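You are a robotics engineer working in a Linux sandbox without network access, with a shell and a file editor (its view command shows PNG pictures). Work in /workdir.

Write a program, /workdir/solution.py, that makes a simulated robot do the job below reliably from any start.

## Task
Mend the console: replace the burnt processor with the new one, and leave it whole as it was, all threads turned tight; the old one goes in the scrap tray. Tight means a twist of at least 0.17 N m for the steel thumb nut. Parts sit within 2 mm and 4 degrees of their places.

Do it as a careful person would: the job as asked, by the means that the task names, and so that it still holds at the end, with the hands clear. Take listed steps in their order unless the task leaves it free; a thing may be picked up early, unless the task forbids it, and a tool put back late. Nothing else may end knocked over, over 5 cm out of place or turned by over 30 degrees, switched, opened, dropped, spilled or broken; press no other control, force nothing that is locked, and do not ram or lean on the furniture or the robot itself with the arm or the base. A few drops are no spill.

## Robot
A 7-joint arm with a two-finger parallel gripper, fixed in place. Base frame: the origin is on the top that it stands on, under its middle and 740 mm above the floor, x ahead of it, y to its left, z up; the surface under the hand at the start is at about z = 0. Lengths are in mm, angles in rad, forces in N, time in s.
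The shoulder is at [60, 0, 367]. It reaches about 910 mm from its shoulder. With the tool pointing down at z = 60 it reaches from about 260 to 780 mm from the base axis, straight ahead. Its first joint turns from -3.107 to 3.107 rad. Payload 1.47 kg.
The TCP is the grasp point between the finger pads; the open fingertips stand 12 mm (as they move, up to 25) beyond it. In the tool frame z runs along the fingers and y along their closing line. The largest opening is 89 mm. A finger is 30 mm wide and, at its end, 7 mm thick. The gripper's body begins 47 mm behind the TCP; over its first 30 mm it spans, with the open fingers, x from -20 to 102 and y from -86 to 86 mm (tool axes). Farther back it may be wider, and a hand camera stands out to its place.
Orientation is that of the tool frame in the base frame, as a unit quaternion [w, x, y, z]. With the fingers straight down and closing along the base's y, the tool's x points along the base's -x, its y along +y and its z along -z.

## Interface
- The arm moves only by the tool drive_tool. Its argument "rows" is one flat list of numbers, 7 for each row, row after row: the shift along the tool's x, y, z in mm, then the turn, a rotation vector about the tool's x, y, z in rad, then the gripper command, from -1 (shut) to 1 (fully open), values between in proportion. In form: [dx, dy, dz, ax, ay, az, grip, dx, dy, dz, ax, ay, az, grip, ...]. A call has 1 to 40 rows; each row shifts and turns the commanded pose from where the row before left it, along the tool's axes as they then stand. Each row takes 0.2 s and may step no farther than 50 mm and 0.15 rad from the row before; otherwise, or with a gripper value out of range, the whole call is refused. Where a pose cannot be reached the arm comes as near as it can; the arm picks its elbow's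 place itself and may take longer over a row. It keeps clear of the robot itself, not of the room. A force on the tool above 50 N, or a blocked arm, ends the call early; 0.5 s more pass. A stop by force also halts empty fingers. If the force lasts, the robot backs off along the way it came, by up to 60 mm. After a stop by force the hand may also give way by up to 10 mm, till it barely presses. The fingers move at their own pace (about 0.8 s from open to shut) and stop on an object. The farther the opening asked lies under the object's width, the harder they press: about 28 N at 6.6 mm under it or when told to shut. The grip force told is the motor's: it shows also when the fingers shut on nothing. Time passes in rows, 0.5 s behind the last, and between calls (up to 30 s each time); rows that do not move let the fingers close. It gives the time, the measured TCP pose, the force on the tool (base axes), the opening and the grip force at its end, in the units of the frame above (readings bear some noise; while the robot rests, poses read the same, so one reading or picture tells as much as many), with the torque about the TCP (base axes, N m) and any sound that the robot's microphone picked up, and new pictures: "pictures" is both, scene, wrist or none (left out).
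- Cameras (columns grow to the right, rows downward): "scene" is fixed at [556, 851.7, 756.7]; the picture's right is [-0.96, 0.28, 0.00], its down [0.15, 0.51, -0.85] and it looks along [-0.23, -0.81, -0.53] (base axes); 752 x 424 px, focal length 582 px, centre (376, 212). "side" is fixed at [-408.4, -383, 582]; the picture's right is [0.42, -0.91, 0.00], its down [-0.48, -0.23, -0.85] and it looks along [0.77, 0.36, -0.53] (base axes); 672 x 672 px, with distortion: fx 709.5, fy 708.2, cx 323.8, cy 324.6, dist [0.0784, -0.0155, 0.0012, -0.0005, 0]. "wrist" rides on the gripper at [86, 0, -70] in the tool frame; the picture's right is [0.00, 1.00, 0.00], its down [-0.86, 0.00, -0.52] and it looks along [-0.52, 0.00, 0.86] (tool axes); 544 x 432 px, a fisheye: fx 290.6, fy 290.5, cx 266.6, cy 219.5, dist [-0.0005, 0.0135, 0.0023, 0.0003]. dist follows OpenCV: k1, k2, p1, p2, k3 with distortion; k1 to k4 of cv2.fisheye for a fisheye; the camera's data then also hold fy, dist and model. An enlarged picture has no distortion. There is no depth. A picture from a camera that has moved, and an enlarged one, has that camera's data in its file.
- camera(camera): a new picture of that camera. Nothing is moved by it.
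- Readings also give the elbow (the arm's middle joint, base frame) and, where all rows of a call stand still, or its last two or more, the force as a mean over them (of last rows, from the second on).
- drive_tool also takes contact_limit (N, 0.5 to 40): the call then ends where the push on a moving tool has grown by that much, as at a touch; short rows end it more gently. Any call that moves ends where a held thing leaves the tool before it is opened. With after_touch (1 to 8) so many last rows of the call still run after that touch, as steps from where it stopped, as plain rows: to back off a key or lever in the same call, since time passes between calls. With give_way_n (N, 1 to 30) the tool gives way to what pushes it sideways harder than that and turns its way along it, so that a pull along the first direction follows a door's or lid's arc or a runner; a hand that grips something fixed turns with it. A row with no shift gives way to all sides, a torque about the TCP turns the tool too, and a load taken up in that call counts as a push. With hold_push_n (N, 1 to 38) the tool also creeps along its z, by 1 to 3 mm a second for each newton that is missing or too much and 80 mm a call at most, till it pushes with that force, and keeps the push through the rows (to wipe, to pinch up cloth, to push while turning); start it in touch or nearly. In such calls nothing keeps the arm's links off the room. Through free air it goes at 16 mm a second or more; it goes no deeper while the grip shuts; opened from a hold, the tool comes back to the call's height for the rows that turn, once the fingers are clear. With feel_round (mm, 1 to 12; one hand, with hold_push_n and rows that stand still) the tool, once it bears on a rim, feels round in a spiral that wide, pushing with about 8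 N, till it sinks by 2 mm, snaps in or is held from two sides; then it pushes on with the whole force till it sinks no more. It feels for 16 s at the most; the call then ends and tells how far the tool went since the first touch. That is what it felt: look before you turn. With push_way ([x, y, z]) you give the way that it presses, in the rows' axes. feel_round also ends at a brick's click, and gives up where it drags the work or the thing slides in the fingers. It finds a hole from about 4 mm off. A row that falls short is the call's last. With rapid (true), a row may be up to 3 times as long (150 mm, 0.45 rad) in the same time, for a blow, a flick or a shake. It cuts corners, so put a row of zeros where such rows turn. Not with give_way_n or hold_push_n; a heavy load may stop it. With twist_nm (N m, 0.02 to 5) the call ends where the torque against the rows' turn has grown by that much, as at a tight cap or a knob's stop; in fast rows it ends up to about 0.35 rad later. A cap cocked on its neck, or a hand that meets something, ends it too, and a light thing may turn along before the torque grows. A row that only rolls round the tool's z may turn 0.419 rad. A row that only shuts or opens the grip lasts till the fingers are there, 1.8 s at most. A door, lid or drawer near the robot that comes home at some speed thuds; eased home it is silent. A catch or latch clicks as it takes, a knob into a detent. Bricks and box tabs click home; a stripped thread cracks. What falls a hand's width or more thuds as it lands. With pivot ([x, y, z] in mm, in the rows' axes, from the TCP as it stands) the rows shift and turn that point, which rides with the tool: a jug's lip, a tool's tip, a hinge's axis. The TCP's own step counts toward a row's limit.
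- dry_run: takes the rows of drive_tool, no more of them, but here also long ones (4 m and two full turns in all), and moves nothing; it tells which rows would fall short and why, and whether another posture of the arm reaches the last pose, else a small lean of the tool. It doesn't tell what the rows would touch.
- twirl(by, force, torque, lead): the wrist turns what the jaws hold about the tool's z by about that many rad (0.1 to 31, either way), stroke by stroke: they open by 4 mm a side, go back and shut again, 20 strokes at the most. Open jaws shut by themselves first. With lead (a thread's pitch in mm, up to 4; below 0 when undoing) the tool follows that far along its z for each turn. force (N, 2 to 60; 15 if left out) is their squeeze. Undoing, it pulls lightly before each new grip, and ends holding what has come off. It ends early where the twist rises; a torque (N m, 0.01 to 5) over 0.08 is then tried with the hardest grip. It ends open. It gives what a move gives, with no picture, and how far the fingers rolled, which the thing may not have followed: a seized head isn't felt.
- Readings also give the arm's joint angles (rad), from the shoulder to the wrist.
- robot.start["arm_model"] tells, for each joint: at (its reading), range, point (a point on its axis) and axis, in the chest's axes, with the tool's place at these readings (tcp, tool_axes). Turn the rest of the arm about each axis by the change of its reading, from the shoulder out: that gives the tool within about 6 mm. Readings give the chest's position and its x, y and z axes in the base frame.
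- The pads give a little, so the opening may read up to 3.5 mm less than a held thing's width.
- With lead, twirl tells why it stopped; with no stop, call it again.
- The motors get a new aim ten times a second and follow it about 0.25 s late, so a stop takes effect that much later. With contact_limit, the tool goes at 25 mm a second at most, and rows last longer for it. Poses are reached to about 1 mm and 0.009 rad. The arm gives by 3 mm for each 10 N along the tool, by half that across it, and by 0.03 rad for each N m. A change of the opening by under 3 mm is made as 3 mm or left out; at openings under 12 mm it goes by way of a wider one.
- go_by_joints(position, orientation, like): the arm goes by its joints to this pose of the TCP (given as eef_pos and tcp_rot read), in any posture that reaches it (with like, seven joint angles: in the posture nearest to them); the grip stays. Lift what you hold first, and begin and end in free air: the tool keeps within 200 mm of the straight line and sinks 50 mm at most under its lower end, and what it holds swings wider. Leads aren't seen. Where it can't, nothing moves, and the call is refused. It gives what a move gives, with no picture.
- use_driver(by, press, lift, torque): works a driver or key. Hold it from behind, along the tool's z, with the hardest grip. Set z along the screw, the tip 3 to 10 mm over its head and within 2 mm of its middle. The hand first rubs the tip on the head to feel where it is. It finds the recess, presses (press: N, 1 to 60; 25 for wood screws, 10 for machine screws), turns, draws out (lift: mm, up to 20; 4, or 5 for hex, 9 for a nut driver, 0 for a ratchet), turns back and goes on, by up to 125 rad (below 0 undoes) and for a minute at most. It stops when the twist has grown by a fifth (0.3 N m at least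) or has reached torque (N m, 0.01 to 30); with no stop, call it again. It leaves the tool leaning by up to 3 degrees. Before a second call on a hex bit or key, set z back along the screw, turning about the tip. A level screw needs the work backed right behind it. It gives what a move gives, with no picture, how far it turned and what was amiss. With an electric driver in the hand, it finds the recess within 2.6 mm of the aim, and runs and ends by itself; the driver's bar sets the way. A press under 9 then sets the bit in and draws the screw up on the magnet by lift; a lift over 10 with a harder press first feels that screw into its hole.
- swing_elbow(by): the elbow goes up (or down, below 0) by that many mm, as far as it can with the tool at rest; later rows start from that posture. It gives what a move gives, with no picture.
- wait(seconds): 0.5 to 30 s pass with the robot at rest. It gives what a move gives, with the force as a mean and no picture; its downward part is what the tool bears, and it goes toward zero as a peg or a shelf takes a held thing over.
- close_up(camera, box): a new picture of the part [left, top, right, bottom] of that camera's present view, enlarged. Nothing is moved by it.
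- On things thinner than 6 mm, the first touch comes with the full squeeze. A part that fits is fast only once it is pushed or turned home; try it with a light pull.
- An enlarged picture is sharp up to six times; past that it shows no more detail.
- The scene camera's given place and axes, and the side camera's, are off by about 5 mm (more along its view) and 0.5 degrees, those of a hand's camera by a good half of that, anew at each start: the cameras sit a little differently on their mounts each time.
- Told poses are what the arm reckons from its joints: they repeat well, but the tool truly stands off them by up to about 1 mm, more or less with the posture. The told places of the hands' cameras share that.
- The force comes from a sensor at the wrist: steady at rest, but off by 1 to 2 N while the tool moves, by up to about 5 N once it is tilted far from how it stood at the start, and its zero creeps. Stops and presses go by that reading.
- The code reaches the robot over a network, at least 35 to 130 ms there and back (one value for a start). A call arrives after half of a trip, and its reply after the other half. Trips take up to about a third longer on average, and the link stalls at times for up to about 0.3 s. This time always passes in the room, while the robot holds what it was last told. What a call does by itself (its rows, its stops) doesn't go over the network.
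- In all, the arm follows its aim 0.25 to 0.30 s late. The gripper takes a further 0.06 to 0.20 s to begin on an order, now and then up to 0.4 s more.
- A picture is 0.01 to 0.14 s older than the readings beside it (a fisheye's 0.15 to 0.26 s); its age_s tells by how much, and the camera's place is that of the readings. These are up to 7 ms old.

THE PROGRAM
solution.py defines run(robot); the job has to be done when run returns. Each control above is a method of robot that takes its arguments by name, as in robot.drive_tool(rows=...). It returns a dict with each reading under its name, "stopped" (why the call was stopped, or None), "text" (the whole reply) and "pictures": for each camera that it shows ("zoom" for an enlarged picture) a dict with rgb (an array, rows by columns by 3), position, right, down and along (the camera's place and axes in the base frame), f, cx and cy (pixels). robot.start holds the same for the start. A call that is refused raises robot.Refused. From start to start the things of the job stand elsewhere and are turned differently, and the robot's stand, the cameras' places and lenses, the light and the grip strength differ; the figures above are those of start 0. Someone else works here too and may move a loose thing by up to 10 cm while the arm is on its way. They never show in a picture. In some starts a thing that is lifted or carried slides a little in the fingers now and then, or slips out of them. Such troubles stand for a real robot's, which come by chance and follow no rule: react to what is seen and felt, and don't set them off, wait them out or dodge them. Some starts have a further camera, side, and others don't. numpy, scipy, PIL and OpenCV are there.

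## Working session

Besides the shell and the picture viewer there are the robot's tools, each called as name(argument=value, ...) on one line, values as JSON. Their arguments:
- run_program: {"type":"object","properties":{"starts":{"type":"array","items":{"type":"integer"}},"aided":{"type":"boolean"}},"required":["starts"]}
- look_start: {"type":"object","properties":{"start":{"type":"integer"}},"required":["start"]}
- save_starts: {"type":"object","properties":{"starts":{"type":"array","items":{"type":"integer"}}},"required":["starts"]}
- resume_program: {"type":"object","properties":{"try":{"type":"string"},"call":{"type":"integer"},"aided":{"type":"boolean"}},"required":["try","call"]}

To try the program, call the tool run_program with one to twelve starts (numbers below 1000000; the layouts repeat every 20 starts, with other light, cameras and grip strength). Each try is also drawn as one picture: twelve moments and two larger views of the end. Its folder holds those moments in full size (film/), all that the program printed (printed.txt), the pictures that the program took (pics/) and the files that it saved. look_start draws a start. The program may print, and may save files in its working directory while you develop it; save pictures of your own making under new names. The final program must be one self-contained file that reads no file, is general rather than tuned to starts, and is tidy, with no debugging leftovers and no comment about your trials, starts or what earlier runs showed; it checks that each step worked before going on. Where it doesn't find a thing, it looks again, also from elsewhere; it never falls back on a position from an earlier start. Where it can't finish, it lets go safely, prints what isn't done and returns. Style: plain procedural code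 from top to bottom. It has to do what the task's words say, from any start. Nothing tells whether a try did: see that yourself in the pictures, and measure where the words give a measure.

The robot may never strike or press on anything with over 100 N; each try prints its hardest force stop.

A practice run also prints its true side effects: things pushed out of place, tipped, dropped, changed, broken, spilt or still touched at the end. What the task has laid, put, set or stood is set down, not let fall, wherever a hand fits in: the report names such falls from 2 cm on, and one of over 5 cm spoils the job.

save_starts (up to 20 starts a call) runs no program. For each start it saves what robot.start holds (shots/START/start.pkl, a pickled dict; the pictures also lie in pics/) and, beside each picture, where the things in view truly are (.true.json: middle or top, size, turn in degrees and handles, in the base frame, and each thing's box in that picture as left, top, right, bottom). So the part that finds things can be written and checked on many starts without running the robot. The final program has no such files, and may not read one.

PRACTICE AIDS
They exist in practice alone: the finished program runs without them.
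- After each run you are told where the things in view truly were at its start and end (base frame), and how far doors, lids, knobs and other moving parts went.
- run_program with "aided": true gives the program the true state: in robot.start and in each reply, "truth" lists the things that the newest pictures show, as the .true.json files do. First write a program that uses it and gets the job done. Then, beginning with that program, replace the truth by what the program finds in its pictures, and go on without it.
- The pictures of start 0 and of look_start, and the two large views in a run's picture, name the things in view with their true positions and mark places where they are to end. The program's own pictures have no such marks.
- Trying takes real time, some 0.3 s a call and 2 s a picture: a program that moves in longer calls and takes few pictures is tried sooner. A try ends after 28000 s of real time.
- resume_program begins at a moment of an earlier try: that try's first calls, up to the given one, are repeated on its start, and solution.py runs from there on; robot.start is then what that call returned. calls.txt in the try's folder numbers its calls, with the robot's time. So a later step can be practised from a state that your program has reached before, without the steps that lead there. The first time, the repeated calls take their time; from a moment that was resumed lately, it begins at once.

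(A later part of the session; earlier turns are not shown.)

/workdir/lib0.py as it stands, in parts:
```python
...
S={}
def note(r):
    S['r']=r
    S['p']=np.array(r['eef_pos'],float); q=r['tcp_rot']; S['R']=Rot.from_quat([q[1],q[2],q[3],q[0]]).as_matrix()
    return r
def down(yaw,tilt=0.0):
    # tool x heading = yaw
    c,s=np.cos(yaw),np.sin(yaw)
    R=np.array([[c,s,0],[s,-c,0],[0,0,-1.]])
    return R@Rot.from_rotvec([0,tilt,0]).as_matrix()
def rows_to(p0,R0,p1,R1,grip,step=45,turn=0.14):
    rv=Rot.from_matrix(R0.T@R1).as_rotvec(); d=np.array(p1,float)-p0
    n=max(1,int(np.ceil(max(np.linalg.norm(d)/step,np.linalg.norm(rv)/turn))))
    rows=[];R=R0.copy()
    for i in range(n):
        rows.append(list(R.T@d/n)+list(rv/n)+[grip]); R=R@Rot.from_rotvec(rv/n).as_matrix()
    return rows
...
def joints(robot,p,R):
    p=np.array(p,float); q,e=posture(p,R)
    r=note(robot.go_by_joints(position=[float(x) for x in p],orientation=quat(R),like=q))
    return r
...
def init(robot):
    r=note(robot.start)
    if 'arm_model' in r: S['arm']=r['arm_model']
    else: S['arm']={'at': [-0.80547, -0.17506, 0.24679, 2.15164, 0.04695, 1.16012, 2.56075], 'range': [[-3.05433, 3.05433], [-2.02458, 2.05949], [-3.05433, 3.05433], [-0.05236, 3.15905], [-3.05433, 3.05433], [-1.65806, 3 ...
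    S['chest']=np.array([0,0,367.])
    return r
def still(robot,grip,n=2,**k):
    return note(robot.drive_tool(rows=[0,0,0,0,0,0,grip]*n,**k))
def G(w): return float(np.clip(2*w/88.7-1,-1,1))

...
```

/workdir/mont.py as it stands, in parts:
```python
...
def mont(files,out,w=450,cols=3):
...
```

View /tmp/m.png

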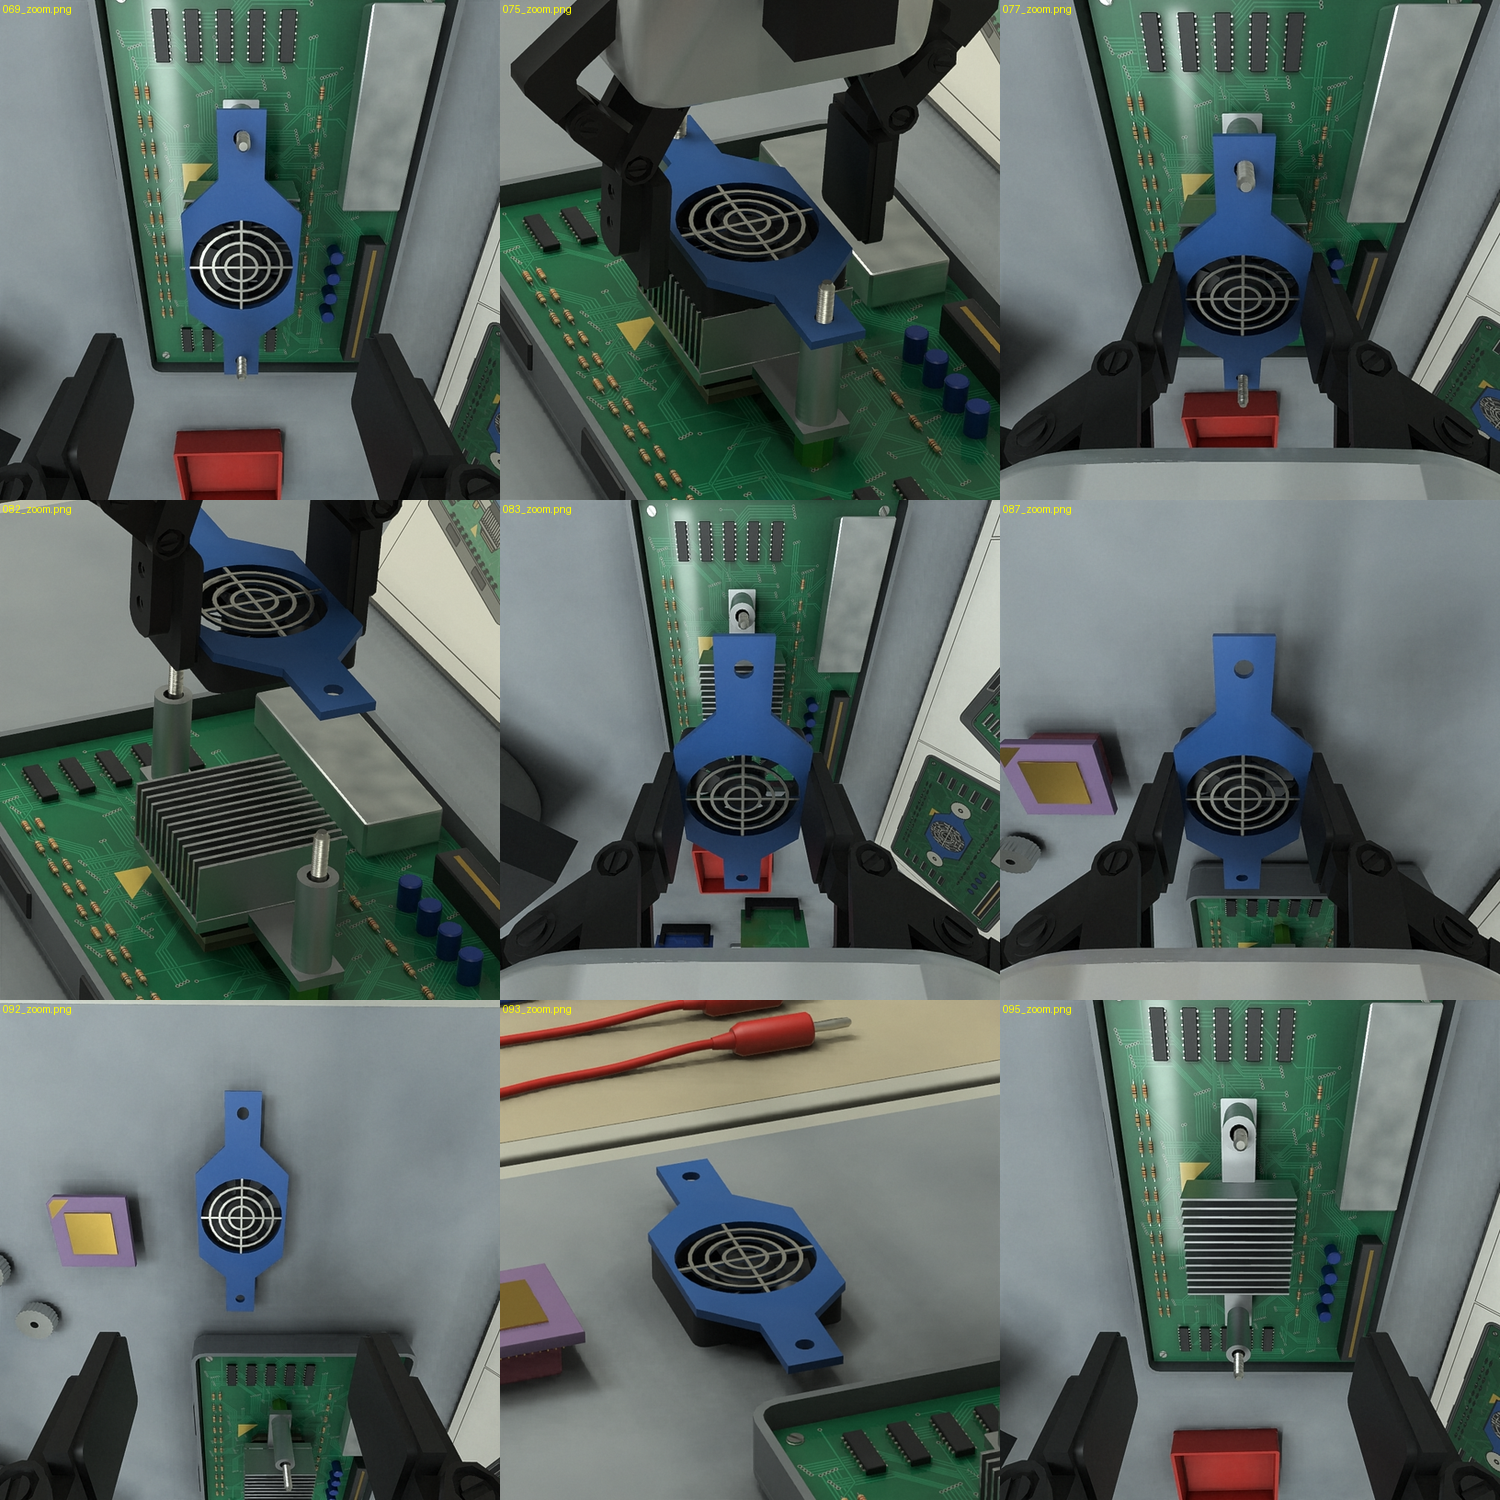

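View /tmp/m2.png

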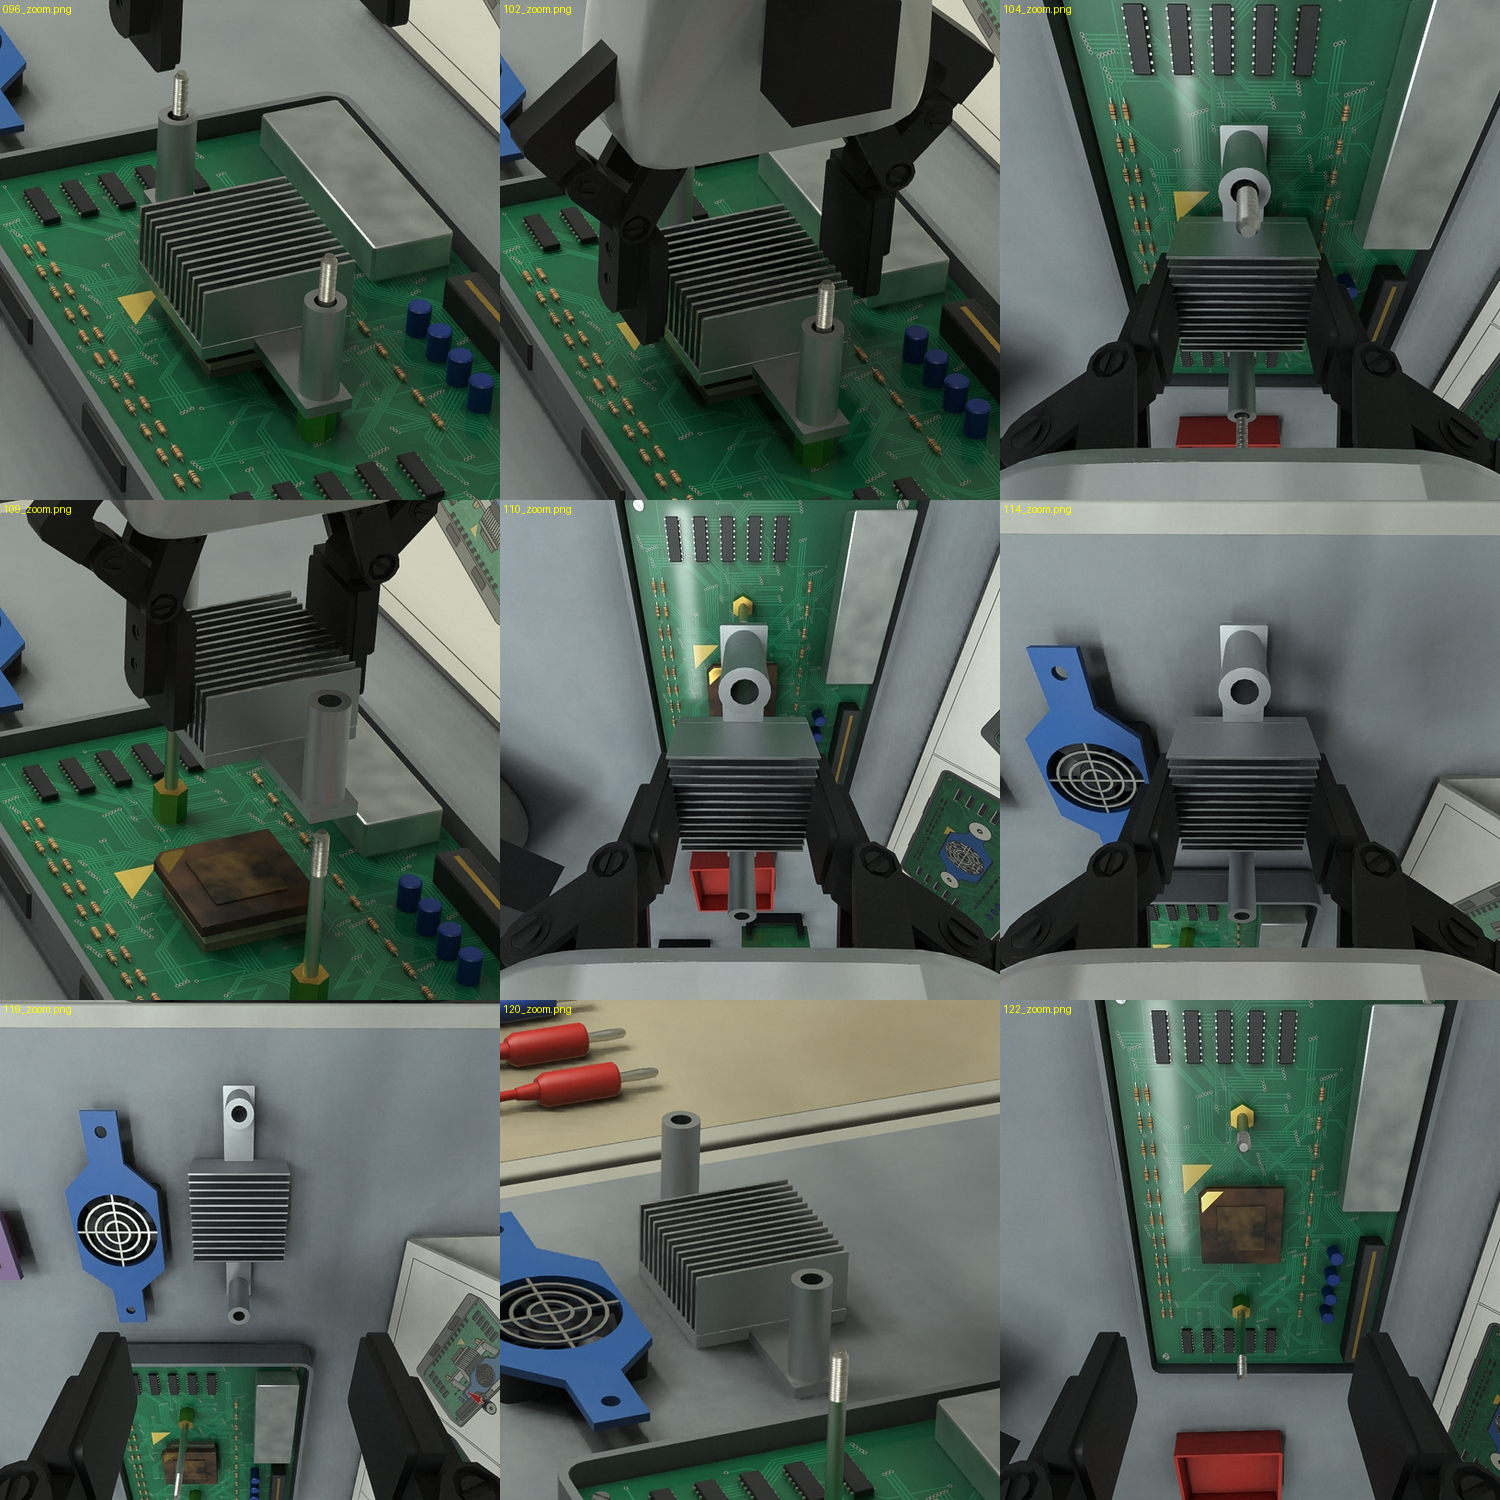

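View /tmp/m3.png

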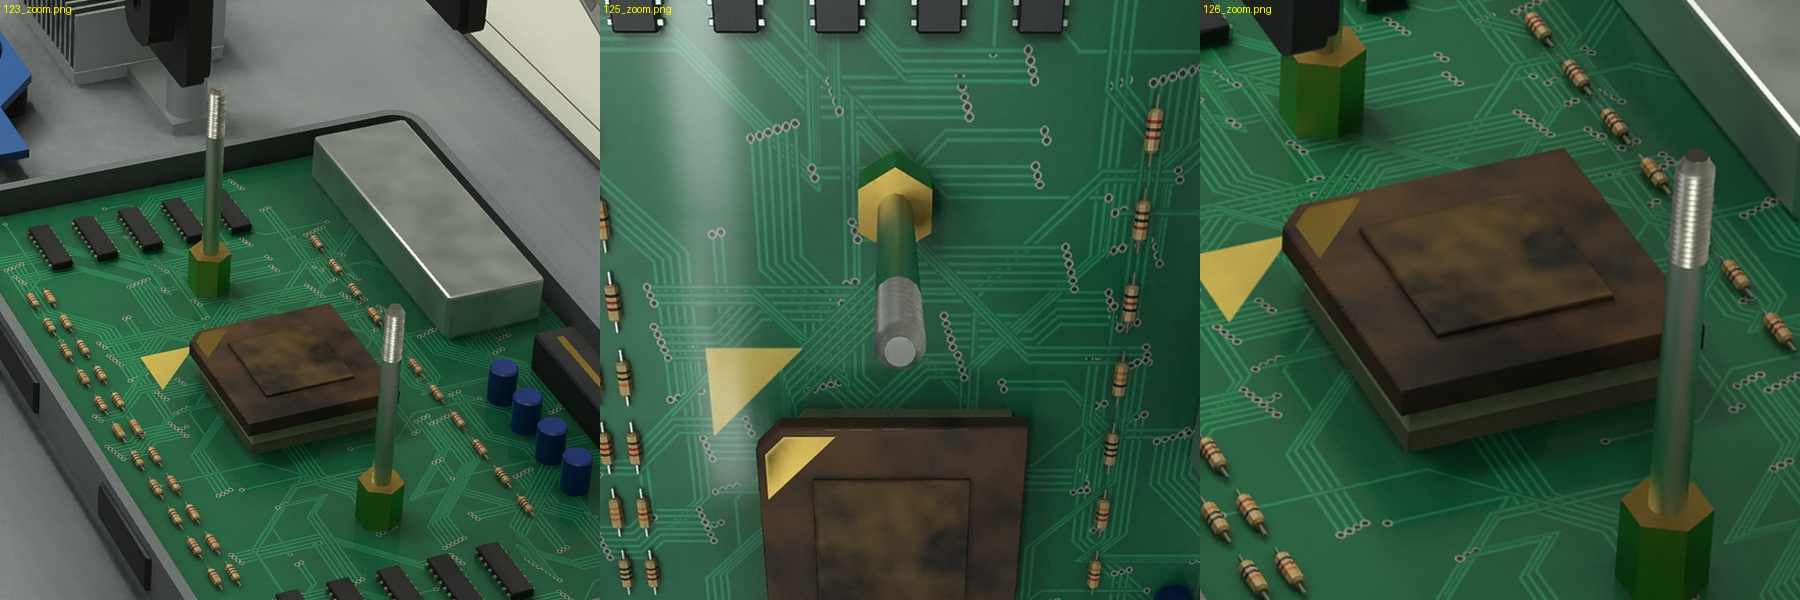

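```bash
cd /workdir
tail -1 runs/005_start0/calls.txt; head -2 runs/005_start0/calls.txt
cat >> lib0.py <<'E'
def sync(): S['c']=S['p'].copy(); S['cR']=S['R'].copy()
def go(robot,p,R=None,grip=1,step=45,**k):
    R=S['cR'] if R is None else R; p=np.array(p,float); c0=S['c']
    rows=rows_to(c0,S['cR'],p,R,grip,step)
    r=note(robot.drive_tool(rows=[float(x) for row in rows for x in row],**k))
    if r['stopped']:
        d=(p-c0)/max(np.linalg.norm(p-c0),1e-9); S['c']=c0+d*((S['p']-c0)@d)
    else: S['c']=p; S['cR']=R
    return r
def gj(robot,p,R):
    r=joints(robot,p,R); S['c']=np.array(p,float); S['cR']=R; return r
def b(tag,r):
    extra=[l for l in r['text'].split('\n') if not l.startswith(('time','eef_pos','tcp_rot','ft_','mean force','grip_w','grasp_f','joint','elbow','chest'))]
    e=Rot.from_matrix(S['R']@S['cR'].T).as_rotvec()
    print(tag,r['time'],r['eef_pos'],'err',np.round(S['p']-S['c'],1),np.round(e*1000).astype(int),'F',r.get('mean force',r['ft_force']),'T',r['ft_torque'],'w',r['grip_width'],' | '.join(x[:150] for x in extra))
def tr(r,*names):
    print('   ',[(t['name'],t['centre'],t['yaw'],t['tilt']) for t in r['truth'] if t['name'] in names])
def zs(robot,P,half):
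    pic={'position': np.array([-408.4, -383. ,  582. ]), 'right': np.array([ 0.4238, -0.9058,  0.    ]), 'down': np.array([-0.4836, -0.2262, -0.8456]), 'along': np.array([ 0.7659,  0.3583, -0.5339]), 'f': 709.5, 'cx': 323.8, 'cy': 324.6}
    d=np.array(P)-pic['position']; z=d@pic['along']; u=pic['cx']+pic['f']*(d@pic['right'])/z; v=pic['cy']+pic['f']*(d@pic['down'])/z
    h=half*pic['f']/z
    return robot.close_up(camera='side',box=[int(u-h),int(v-h),int(u+h),int(v+h)])
E
cat lib0.py > solution.py; cat >> solution.py <<'E'
def run(robot):
    r=init(robot); sync()
    R=down(np.radians(45))
    c=np.array([320.2,-137.4]); u=np.array([1,1])/2**.5; v=np.array([-1,1])/2**.5
    W=lambda b=[122,60,422,360]: robot.close_up(camera='wrist',box=b)
    go(robot,[*c,150],R,G(58))
    b('gj',gj(robot,[*c,150],R))
    for i in range(4):
        go(robot,[*c,152],R,G(58)); b('nudge',go(robot,[*c,150],R,G(58)))
    b('at',go(robot,[*c,44],R,G(58),step=20))
    b('shut',still(robot,-1,1)); zs(robot,[*c,24],40)
    W([170,150,370,350])
    for i in range(4): b('lift',go(robot,S['c']+[0,0,2],R,-1))
    go(robot,[*c,125],R,-1,step=25)
    W([170,150,370,350])
    T=np.array([137,-309.]); RT=down(np.radians(47-90))
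    go(robot,[*T,125],RT,-1); go(robot,[*T,55],RT,-1)
    b('tray',go(robot,[*T,20],RT,-1,step=3,contact_limit=3))
    still(robot,G(52),1); zs(robot,[*T,15],60)
    r=go(robot,[*T,130],RT,G(52),step=25,pictures='wrist'); tr(r,'burnt processor'); W()
    go(robot,[*c,130],R,G(58)); W(); zs(robot,[*c,20],35)
    go(robot,[*c,70],R,G(58)); W([190,100,350,260])
    go(robot,[*c,130],R,G(58))
    N=np.array([379.9,85.9])
    go(robot,[*N,130],R,G(58)); W()
    b('at',go(robot,[*N,34],R,G(58),step=20)); b('shut',still(robot,-1,1))
    b('lift',go(robot,[*N,125],R,-1,step=20)); W([170,150,370,350]); zs(robot,[*N,100],35)
    go(robot,[*c,125],R,-1)
    b('above',go(robot,[*c,52],R,-1,step=20)); W([170,150,370,350])
    r=go(robot,[*c,40],R,-1,step=1,contact_limit=4,pictures='wrist'); b('touch',r); tr(r,'new processor')
    for f in (10,20):
        r=still(robot,-1,8,hold_push_n=f,pictures='wrist'); b('push',r); tr(r,'new processor')
    sync(); zs(robot,[*c,24],40)
    b('open',still(robot,G(58),1))
    r=go(robot,[*c,150],R,G(68),step=25,pictures='wrist'); tr(r,'new processor','open console'); W()
    for name,z0,z,park in [('heat sink',31,60,c+u*220-v*40),('cooling fan',26,80.5,c+u*210+v*30)]:
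        gj(robot,[*park,150],R)
        b('at',go(robot,[*park,z0],R,G(64),step=20)); b('shut',still(robot,-1,1))
        go(robot,[*park,140],R,-1,step=25); go(robot,[*c,140],R,-1)
        zt=z+(54 if z<70 else 16)
        b('above',go(robot,[*c,zt+5],R,-1,step=20)); W([92,60,452,420])
        r=go(robot,[*c,z-5],R,-1,step=2,contact_limit=4,pictures='wrist'); b('touch',r); tr(r,name)
        b('open',still(robot,G(66),1))
        r=go(robot,[*c,150],R,G(68),step=25,pictures='wrist'); tr(r,name,'open console')
    for sg,park in [(1,np.array([292.5,74.2])),(-1,np.array([305.8,118]))]:
        A=c+sg*56*u
        gj(robot,[*park,150],R)
        b('at',go(robot,[*park,28.5],R,G(36),step=20)); b('shut',still(robot,-1,1))
        go(robot,[*park,140],R,-1,step=25); go(robot,[*A,140],R,-1)
        b('above',go(robot,[*A,115],R,-1,step=20)); W([190,180,350,340])
        r=go(robot,[*A,95],R,-1,step=1,contact_limit=3,pictures='wrist'); b('touch',r); tr(r,'steel thumb nut')
        if S['p'][2]>107:
            r=still(robot,-1,4,hold_push_n=8,feel_round=4,pictures='wrist'); b('feel',r); tr(r,'steel thumb nut')
        if sg<0: break
        for i in range(4):
            r=note(robot.twirl(by=31,lead=0.8,force=25,torque=0.25)); b('twirl',r); tr(robot.camera(camera='wrist'),'steel thumb nut','open console')
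            if 'stopped' in r['text']: break
        sync(); go(robot,S['c']+[0,0,45],None,G(40))
E
```

```text
112 479.2 s close_up
1 5.3 s go_by_joints
2 6.7 s drive_tool
```

resume_program(try="005_start0", call=110, aided=true)

```text
start 0: the program ran to its end; ended at 750 s after 93 calls; force stops 1, the hardest at 79 N; side effects: cpu chassis is still touched; picture: runs/006_start0/film.png
truly, at the start (base frame, mm): new processor middle [380.0, 86.0, 15.0], turned -135.0 degrees; heat sink middle [321.0, -137.0, 47.0], turned -135.0 degrees; cooling fan middle [321.0, -137.0, 62.0], turned -135.0 degrees; steel thumb nut middle [361.0, -98.0, 76.0], turned -135.0 degrees; steel thumb nut middle [281.0, -177.0, 76.0], turned -135.0 degrees; scrap tray top [137.0, -309.0, 4.0], turned 47.0 degrees; leaflet middle [489.0, -317.0, 133.0], turned -133.0 degrees; open console middle [331.0, -147.0, 42.0], turned -135.0 degrees
truly, at the end (base frame, mm): new processor middle [312.0, -130.0, 34.0], turned -133.0 degrees; heat sink middle [137.0, -309.0, 41.0], turned 137.0 degrees; cooling fan middle [319.0, -137.0, 46.0], turned -135.0 degrees; steel thumb nut middle [359.0, -97.0, 76.0], turned -141.0 degrees; steel thumb nut middle [359.0, 171.0, 7.0], turned -154.0 degrees; burnt processor middle [320.0, -137.0, 25.0], turned -135.0 degrees; scrap tray top [137.0, -309.0, 4.0], turned 47.0 degrees; open console middle [330.0, -147.0, 42.0], turned -135.0 degrees; scrap tray middle [137.0, -309.0, 11.0], turned -133.0 degrees; leaflet middle [489.0, -317.0, 133.0], turned -133.0 degrees; memory card middle [97.0, -424.0, 37.0], turned -135.0 degrees; sound card middle [65.0, -456.0, 37.0], turned -135.0 degrees; video card middle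 [-52.0, -388.0, 37.0], turned -135.0 degrees; processor card middle [33.0, -487.0, 37.0], turned -135.0 degrees; red plug middle [614.0, 94.0, 6.0], turned 45.0 degrees
0.09, -0.02] w 24.5 stops so far: 1, the hardest at 79 N
touch 581.0 [359.5, -97.7, 102.6] err [-0.3  0.1  0. ] [-2 -1  3] F [-1.2, -0.7, -1.2] T [0.0, -0.05, 0.0] w 24.5 stops so far: 1, the hardest at 79 N | stopped in row 13: the force on the tool changed by as much as was asked; the commanded pose now lies on the row's line, as far along as the tool got
    [('steel thumb nut', [359.0, -98.0, 81.0], -141.0, 0), ('steel thumb nut', [359.0, 171.0, 7.0], -154.0, 0)]
twirl 646.0 [360.0, -97.7, 100.5] err [ 0.2  0.1 -2.1] [   5   -6 2484] F [-0.49, 0.18, -0.1] T [-0.03, -0.09, -0.02] w 37.6 stops so far: 1, the hardest at 79 N | fingers rolled: 19.513 | strokes: 7
    [('steel thumb nut', [359.0, -97.0, 79.0], 179.0, 0), ('steel thumb nut', [359.0, 171.0, 7.0], -154.0, 0), ('open console', [330.0, -147.0, 42.0], -135.0, 0)]
twirl 707.9 [359.5, -97.8, 97.8] err [-0.3  0.  -4.8] [   0   -6 2308] F [-0.72, 0.31, 0.01] T [-0.06, -0.07, -0.03] w 37.2 stops so far: 1, the hardest at 79 N | fingers rolled: 15.882 | strokes: 6
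    [('steel thumb nut', [359.0, -97.0, 77.0], -13.0, 0), ('steel thumb nut', [359.0, 171.0, 7.0], -154.0, 0), ('open console', [330.0, -147.0, 42.0], -135.0, 0)]
twirl 733.1 [359.4, -97.6, 97.1] err [-0.4  0.2 -5.5] [    1    -2 -2447] F [-0.71, 0.33, -0.19] T [-0.08, -0.1, -0.02] w 37.2 stops so far: 1, the hardest at 79 N | fingers rolled: 2.129 | strokes: 3 | stopped: the twist at the wrist rose to the torque asked for
    [('steel thumb nut', [359.0, -97.0, 76.0], -141.0, 0), ('steel thumb nut', [359.0, 171.0, 7.0], -154.0, 0), ('open console', [330.0, -147.0, 42.0], -135.0, 0)]
at 739.3 [306.5, 118.2, 28.2] err [ 0.7  0.2 -0.3] [-3 -3  3] F [-0.7, 0.2, -0.4] T [-0.07, -0.11, -0.03] w 36.0 stops so far: 1, the hardest at 79 N
shut 740.7 [306.4, 118.1, 28.2] err [ 0.6  0.1 -0.3] [-3 -3  3] F [-0.63, 0.25, -0.24] T [-0.08, -0.13, -0.03] w 0.0 stops so far: 1, the hardest at 79 N
above 747.0 [281.4, -177.3, 114.4] err [ 0.8 -0.3 -0.6] [ 0 -4  3] F [-0.5, 0.3, -0.5] T [-0.08, -0.08, -0.03] w 0.0 stops so far: 1, the hardest at 79 N
touch 749.6 [281.0, -177.9, 107.0] err [ 0.4 -0.9  0. ] [-3 -3  3] F [-0.7, 0.3, 0.4] T [-0.08, -0.11, -0.03] w 0.0 stops so far: 1, the hardest at 79 N | stopped in row 10: the force on the tool changed by as much as was asked; the commanded pose now lies on the row's line, as far along as the tool got
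    [('steel thumb nut', [359.0, -97.0, 76.0], -141.0, 0), ('steel thumb nut', [359.0, 171.0, 7.0], -154.0, 0)]
```

```bash
cd /workdir; d=$(ls -d runs/* | tail -1); cat $d/printed.txt | sed 's/stopped in row.*/TOUCH/; s/steel thumb //g' | head -60;  python3 - <<'E'
import glob,mont
f=sorted(glob.glob('runs/006_start0/pics/*zoom.png'))
print(len(f),[x[-12:-9] for x in f])
mont.mont(f[:12],'/tmp/m.png',420,4)
E
```

```text
gj 479.0 [320.7, -137.1, 149.7] err [ 0.5  0.3 -0.3] [ 0  0 -1] F [-0.1, 0.3, 0.1] T [-0.07, -0.05, -0.02] w 59.7 stops so far: 1, the hardest at 79 N
nudge 480.6 [320.7, -137.4, 149.6] err [ 0.5  0.  -0.4] [-1  2 -1] F [-0.3, 0.2, 0.1] T [-0.05, -0.06, -0.02] w 59.7 stops so far: 1, the hardest at 79 N
nudge 482.2 [320.7, -137.6, 149.4] err [ 0.5 -0.2 -0.6] [-1  2 -1] F [-0.3, -0.1, -0.1] T [-0.01, -0.05, -0.02] w 59.7 stops so far: 1, the hardest at 79 N
nudge 483.9 [320.7, -137.7, 149.9] err [ 0.5 -0.3 -0.1] [-1  2 -1] F [-0.5, 0.2, -0.3] T [-0.05, -0.09, -0.02] w 59.7 stops so far: 1, the hardest at 79 N
nudge 485.5 [320.8, -137.4, 149.9] err [ 0.6  0.  -0.1] [ 1  3 -1] F [-0.1, -0.1, -0.1] T [-0.02, -0.03, -0.02] w 59.7 stops so far: 1, the hardest at 79 N
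at 487.5 [320.8, -137.4, 43.3] err [ 0.6  0.  -0.7] [ 1  3 -1] F [-0.2, 0.0, -0.1] T [-0.02, -0.04, -0.02] w 59.7 stops so far: 1, the hardest at 79 N
shut 489.2 [320.4, -137.4, 43.2] err [ 0.2  0.  -0.8] [-1  2 -1] F [-0.35, 0.17, 0.0] T [-0.1, -0.06, -0.02] w 51.7 stops so far: 1, the hardest at 79 N
lift 490.3 [320.2, -137.5, 44.9] err [ 0.  -0.1 -1.1] [-1  2 -1] F [-0.3, 0.2, -1.3] T [-0.05, -0.07, -0.03] w 51.7 stops so far: 1, the hardest at 79 N
lift 491.1 [320.0, -137.2, 46.7] err [-0.2  0.2 -1.3] [-1  2 -1] F [-0.3, 0.2, -1.2] T [-0.06, -0.05, -0.02] w 51.7 stops so far: 1, the hardest at 79 N
lift 491.9 [320.3, -137.5, 49.2] err [ 0.1 -0.1 -0.8] [-1  2 -1] F [-0.7, 0.2, -1.2] T [-0.05, -0.1, -0.03] w 51.7 stops so far: 1, the hardest at 79 N
lift 492.7 [320.3, -137.4, 51.2] err [ 0.1  0.  -0.8] [-1  2 -1] F [-0.4, 0.2, -1.3] T [-0.06, -0.06, -0.02] w 51.7 stops so far: 1, the hardest at 79 N
tray 500.1 [137.3, -309.1, 36.3] err [ 0.3 -0.1  0. ] [-2  1 -1] F [-0.3, 0.0, -0.6] T [-0.07, -0.06, -0.02] w 51.7 stops so far: 1, the hardest at 79 N | TOUCH
    [('burnt processor', [320.0, -137.0, 25.0], -135.0, 0)]
at 514.0 [380.1, 85.5, 34.1] err [ 0.2 -0.4  0.1] [-3  3  0] F [-0.7, 0.1, -0.3] T [-0.03, -0.1, -0.02] w 58.0 stops so far: 1, the hardest at 79 N
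shut 515.7 [380.1, 85.6, 34.4] err [ 0.2 -0.3  0.4] [-3  3  0] F [-0.48, 0.16, -0.04] T [-0.02, -0.08, -0.02] w 44.0 stops so far: 1, the hardest at 79 N
lift 517.3 [380.0, 86.6, 125.6] err [0.1 0.7 0.6] [-3  3  0] F [-0.6, 0.2, -0.6] T [-0.05, -0.11, -0.03] w 44.0 stops so far: 1, the hardest at 79 N
above 521.6 [320.8, -136.5, 53.0] err [0.6 0.9 1. ] [-3  3  0] F [-1.1, 0.9, 5.0] T [0.02, -0.01, 0.01] w 44.0 stops so far: 1, the hardest at 79 N
touch 522.7 [320.3, -136.4, 53.0] err [0.1 1.  0. ] [-3  3  0] F [-0.3, 0.3, 0.4] T [-0.06, -0.04, -0.02] w 44.0 stops so far: 1, the hardest at 79 N | TOUCH
    [('new processor', [321.0, -136.0, 33.0], -135.0, 0)]
push 524.9 [321.5, -137.5, 52.9] err [ 1.3 -0.1 -0.1] [-3  3  0] F [-1.69, 1.25, 9.46] T [-0.08, 0.08, 0.0] w 44.0 stops so far: 1, the hardest at 79 N
    [('new processor', [322.0, -137.0, 33.0], -135.0, 0)]
push 527.2 [322.1, -137.5, 52.9] err [ 1.9 -0.1 -0.1] [-2 -1  0] F [-3.99, 0.72, 19.2] T [0.25, 0.05, 0.0] w 44.0 stops so far: 1, the hardest at 79 N
    [('new processor', [323.0, -137.0, 33.0], -135.0, 0)]
open 529.6 [322.0, -138.8, 52.6] err [-0.1 -1.3 -0.3] [0 0 0] F [-0.37, 0.12, -0.23] T [-0.03, -0.05, -0.02] w 57.6 stops so far: 1, the hardest at 79 N
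    [('new processor', [323.0, -137.0, 34.0], -135.0, 0), ('open console', [330.0, -147.0, 42.0], -135.0, 0)]
at 536.1 [504.5, -9.9, 31.2] err [0.5 0.2 0.2] [ 3 -1 -1] F [-0.3, 0.0, 0.0] T [-0.02, -0.05, -0.02] w 63.6 stops so far: 1, the hardest at 79 N
shut 537.7 [504.4, -9.9, 31.4] err [0.4 0.2 0.4] [ 3 -1 -1] F [-0.49, 0.12, -0.22] T [-0.05, -0.06, -0.01] w 0.0 stops so far: 1, the hardest at 79 N
above 542.1 [319.9, -137.7, 119.9] err [-0.3 -0.3  0.9] [ 3 -1 -4] F [-0.8, 0.1, -0.1] T [-0.04, -0.12, -0.02] w 0.0 stops so far: 1, the hardest at 79 N
touch 549.0 [320.4, -137.5, 62.2] err [ 0.2 -0.1  0. ] [ 3 -1 -4] F [-0.8, -0.1, 0.6] T [-0.03, -0.08, -0.02] w 0.0 stops so far: 1, the hardest at 79 N | TOUCH
    [('heat sink', [137.0, -309.0, 41.0], 137.0, 0)]
open 550.9 [320.5, -137.5, 62.2] err [ 0.3 -0.1  0. ] [ 1 -2 -1] F [-0.45, 0.07, 0.27] T [-0.01, -0.05, -0.02] w 66.0 stops so far: 1, the hardest at 79 N
    [('heat sink', [137.0, -309.0, 41.0], 137.0, 0), ('open console', [330.0, -147.0, 42.0], -135.0, 0)]
at 555.9 [448.3, 32.4, 26.3] err [0.8 0.1 0.3] [ 3 -1  3] F [-0.4, 0.2, -0.2] T [-0.06, -0.07, -0.01] w 63.9 stops so far: 1, the hardest at 79 N
shut 557.6 [447.9, 32.4, 26.6] err [0.4 0.1 0.6] [ 1 -2  3] F [-0.56, 0.06, -0.04] T [-0.01, -0.06, -0.02] w 50.0 stops so far: 1, the hardest at 79 N
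above 562.0 [320.1, -137.7, 101.7] err [-0.1 -0.3  0.2] [ 1 -2  2] F [-0.5, 0.5, -0.8] T [-0.1, -0.08, -0.01] w 50.0 stops so far: 1, the hardest at 79 N
touch 563.8 [320.1, -136.8, 96.3] err [-0.1  0.6  0. ] [ 1 -2  2] F [-0.2, 0.6, -0.2] T [-0.07, -0.08, -0.02] w 50.0 stops so far: 1, the hardest at 79 N | TOUCH
    [('cooling fan', [319.0, -138.0, 77.0], -135.0, 0)]
open 565.0 [320.2, -137.0, 96.2] err [ 0.   0.4 -0.1] [ 1 -2  3] F [-0.51, 0.1, -0.32] T [-0.02, -0.1, -0.02] w 66.0 stops so far: 1, the hardest at 79 N
    [('cooling fan', [320.0, -137.0, 45.0], -135.0, 0), ('open console', [330.0, -148.0, 42.0], -135.0, 0)]
at 569.9 [292.1, 74.8, 28.1] err [-0.4  0.6 -0.4] [-3 -3  3] F [-0.4, -0.1, -0.3] T [-0.01, -0.07, -0.01] w 36.0 stops so far: 1, the hardest at 79 N
shut 571.1 [291.9, 74.7, 28.1] err [-0.6  0.5 -0.4] [-4 -2  3] F [-0.7, 0.06, 0.38] T [-0.06, -0.07, -0.01] w 24.5 stops so far: 1, the hardest at 79 N
above 577.7 [360.3, -98.1, 114.9] err [ 0.5 -0.3 -0.1] [-3 -3  3] F [-0.6, 0.3, -0.3] T [-0.06, -0.09, -0.02] w 24.5 stops so far: 1, the hardest at 79 N
touch 581.0 [359.5, -97.7, 102.6] err [-0.3  0.1  0. ] [-2 -1  3] F [-1.2, -0.7, -1.2] T [0.0, -0.05, 0.0] w 24.5 stops so far: 1, the hardest at 79 N | TOUCH
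    [('nut', [359.0, -98.0, 81.0], -141.0, 0), ('nut', [359.0, 171.0, 7.0], -154.0, 0)]
twirl 646.0 [360.0, -97.7, 100.5] err [ 0.2  0.1 -2.1] [   5   -6 2484] F [-0.49, 0.18, -0.1] T [-0.03, -0.09, -0.02] w 37.6 stops so far: 1, the hardest at 79 N | fingers rolled: 19.513 | strokes: 7
    [('nut', [359.0, -97.0, 79.0], 179.0, 0), ('nut', [359.0, 171.0, 7.0], -154.0, 0), ('open console', [330.0, -147.0, 42.0], -135.0, 0)]
twirl 707.9 [359.5, -97.8, 97.8] err [-0.3  0.  -4.8] [   0   -6 2308] F [-0.72, 0.31, 0.01] T [-0.06, -0.07, -0.03] w 37.2 stops so far: 1, the hardest at 79 N | fingers rolled: 15.882 | strokes: 6
    [('nut', [359.0, -97.0, 77.0], -13.0, 0), ('nut', [359.0, 171.0, 7.0], -154.0, 0), ('open console', [330.0, -147.0, 42.0], -135.0, 0)]
twirl 733.1 [359.4, -97.6, 97.1] err [-0.4  0.2 -5.5] [    1    -2 -2447] F [-0.71, 0.33, -0.19] T [-0.08, -0.1, -0.02] w 37.2 stops so far: 1, the hardest at 79 N | fingers rolled: 2.129 | strokes: 3 | stopped: the twist at the wrist rose to the torque asked for
    [('nut', [359.0, -97.0, 76.0], -141.0, 0), ('nut', [359.0, 171.0, 7.0], -154.0, 0), ('open console', [330.0, -147.0, 42.0], -135.0, 0)]
at 739.3 [306.5, 118.2, 28.2] err [ 0.7  0.2 -0.3] [-3 -3  3] F [-0.7, 0.2, -0.4] T [-0.07, -0.11, -0.03] w 36.0 stops so far: 1, the hardest at 79 N
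shut 740.7 [306.4, 118.1, 28.2] err [ 0.6  0.1 -0.3] [-3 -3  3] F [-0.63, 0.25, -0.24] T [-0.08, -0.13, -0.03] w 0.0 stops so far: 1, the hardest at 79 N
above 747.0 [281.4, -177.3, 114.4] err [ 0.8 -0.3 -0.6] [ 0 -4  3] F [-0.5, 0.3, -0.5] T [-0.08, -0.08, -0.03] w 0.0 stops so far: 1, the hardest at 79 N
touch 749.6 [281.0, -177.9, 107.0] err [ 0.4 -0.9  0. ] [-3 -3  3] F [-0.7, 0.3, 0.4] T [-0.08, -0.11, -0.03] w 0.0 stops so far: 1, the hardest at 79 N | TOUCH
    [('nut', [359.0, -97.0, 76.0], -141.0, 0), ('nut', [359.0, 171.0, 7.0], -154.0, 0)]
18 ['139', '140', '147', '152', '154', '156', '157', '159', '162', '166', '167', '171', '175', '178', '185', '196', '206', '225']
```

View /tmp/m.png

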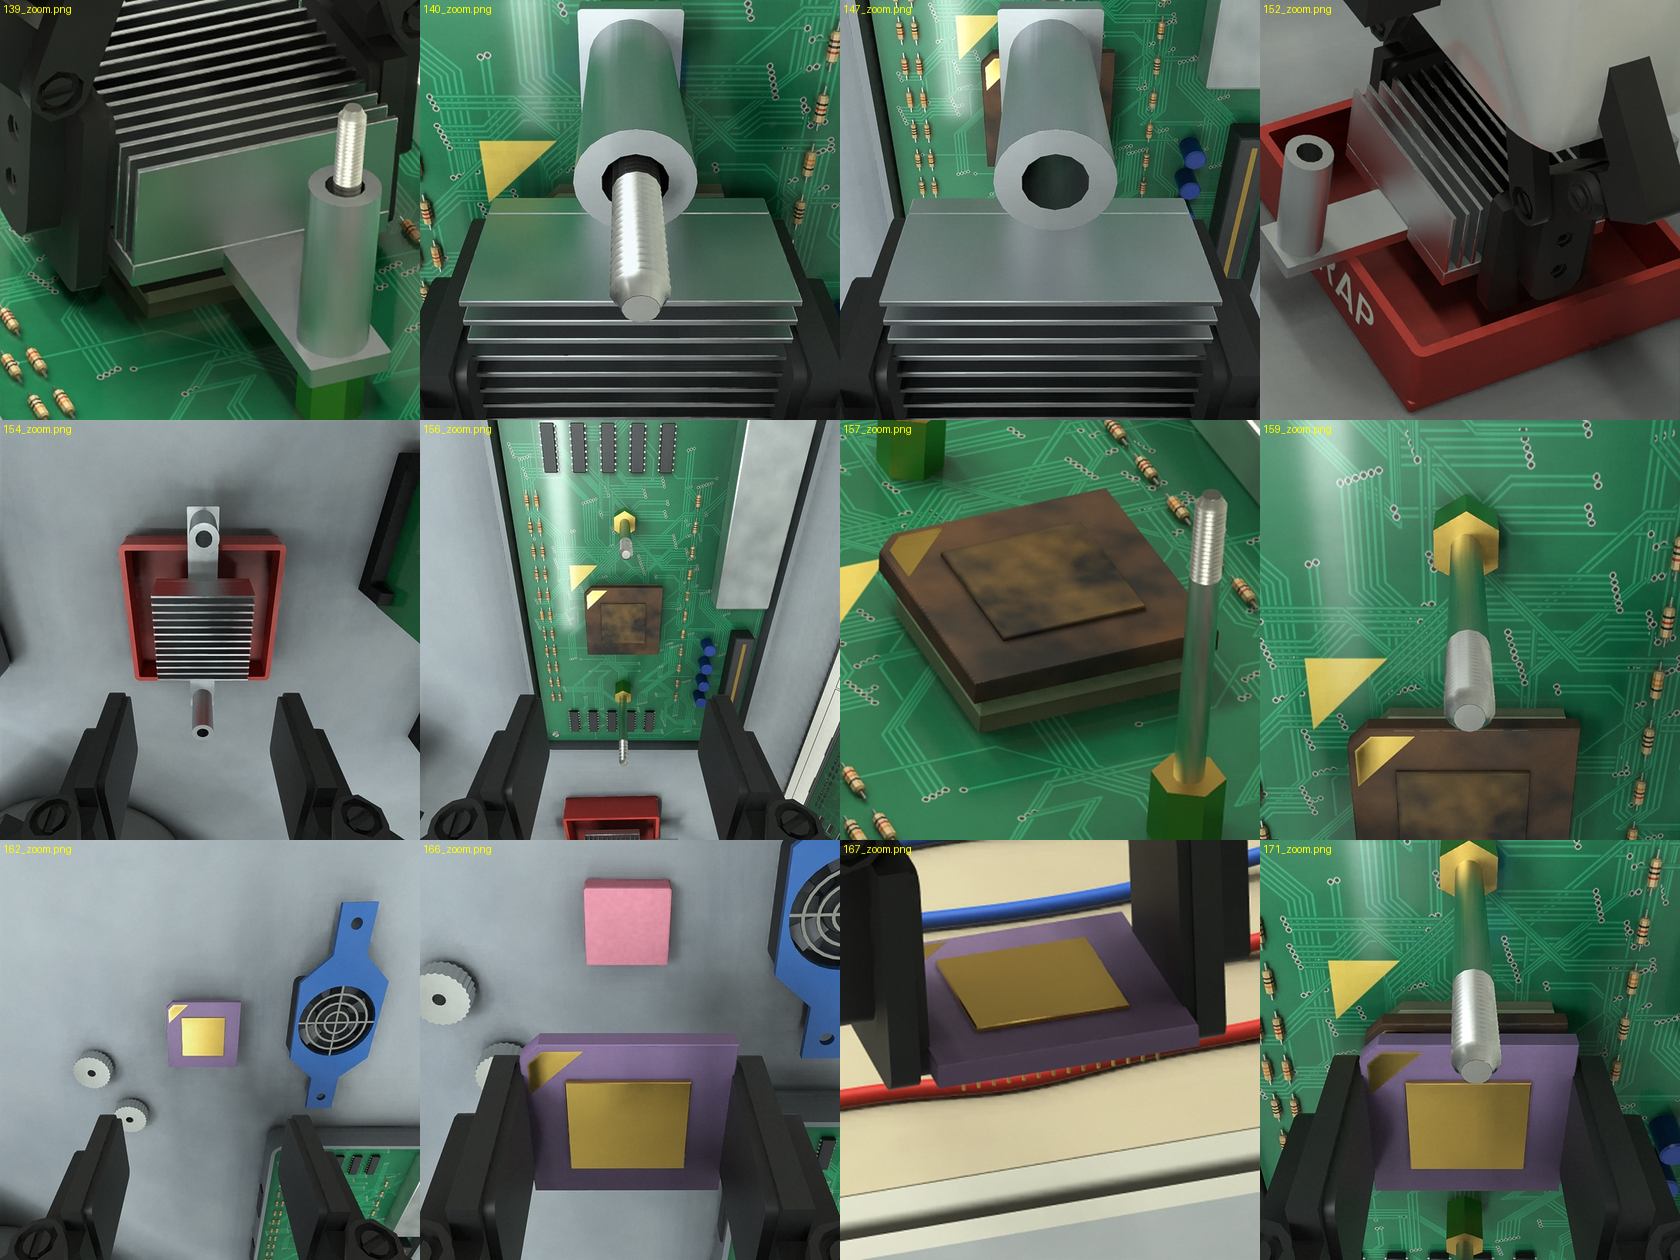

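```bash
cd /workdir; sed -n '106,116p' runs/006_start0/calls.txt | tr '\n' ';'; echo; sed -n '106,116p' runs/005_start0/calls.txt| tr '\n' ';'; echo; paste runs/005_start0/calls.txt runs/006_start0/calls.txt | awk '{d=$6-$2; if (d-p>0.3||d-p<-0.3) print $0; p=d}' | head -20; ls runs/006_start0/pics | head -4; ls runs/006_start0/film; python3 - <<'E'
import glob,mont
f=sorted(glob.glob('runs/006_start0/pics/*.png'))[:1]+sorted(glob.glob('runs/006_start0/film/*'))[:2]
mont.mont(f,'/tmp/m.png',600,3)
E
```

```text
106 473.9 s close_up;107 475.7 s drive_tool;108 475.8 s close_up;109 475.9 s close_up;110 476.9 s drive_tool;111 478.0 s drive_tool;112 479.0 s go_by_joints;113 479.8 s drive_tool;114 480.6 s drive_tool;115 481.4 s drive_tool;116 482.2 s drive_tool;
106 475.9 s close_up;107 477.7 s drive_tool;108 477.8 s close_up;109 477.9 s close_up;110 479.0 s drive_tool;111 479.1 s close_up;112 479.2 s close_up;
95 465.1 s drive_tool	95 463.6 s drive_tool
100 470.7 s drive_tool	100 468.6 s drive_tool
102 472.9 s drive_tool	102 469.7 s drive_tool
103 474.1 s drive_tool	103 471.3 s drive_tool
104 475.8 s drive_tool	104 473.7 s drive_tool
111 479.1 s close_up	111 478.0 s drive_tool
112 479.2 s close_up	112 479.0 s go_by_joints
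	113 479.8 s drive_tool
	114 480.6 s drive_tool
	115 481.4 s drive_tool
	116 482.2 s drive_tool
	117 483.1 s drive_tool
	118 483.9 s drive_tool
	119 484.7 s drive_tool
	120 485.5 s drive_tool
	121 487.5 s drive_tool
	122 489.2 s drive_tool
	125 490.3 s drive_tool
	126 491.1 s drive_tool
	127 491.9 s drive_tool
126_wrist.json
126_wrist.png
139_zoom.json
139_zoom.png
00_422s.png
01_445s.png
02_469s.png
03_494s.png
04_520s.png
05_549s.png
06_549s.png
07_581s.png
08_646s.png
09_708s.png
10_747s.png
11_750s.png
```

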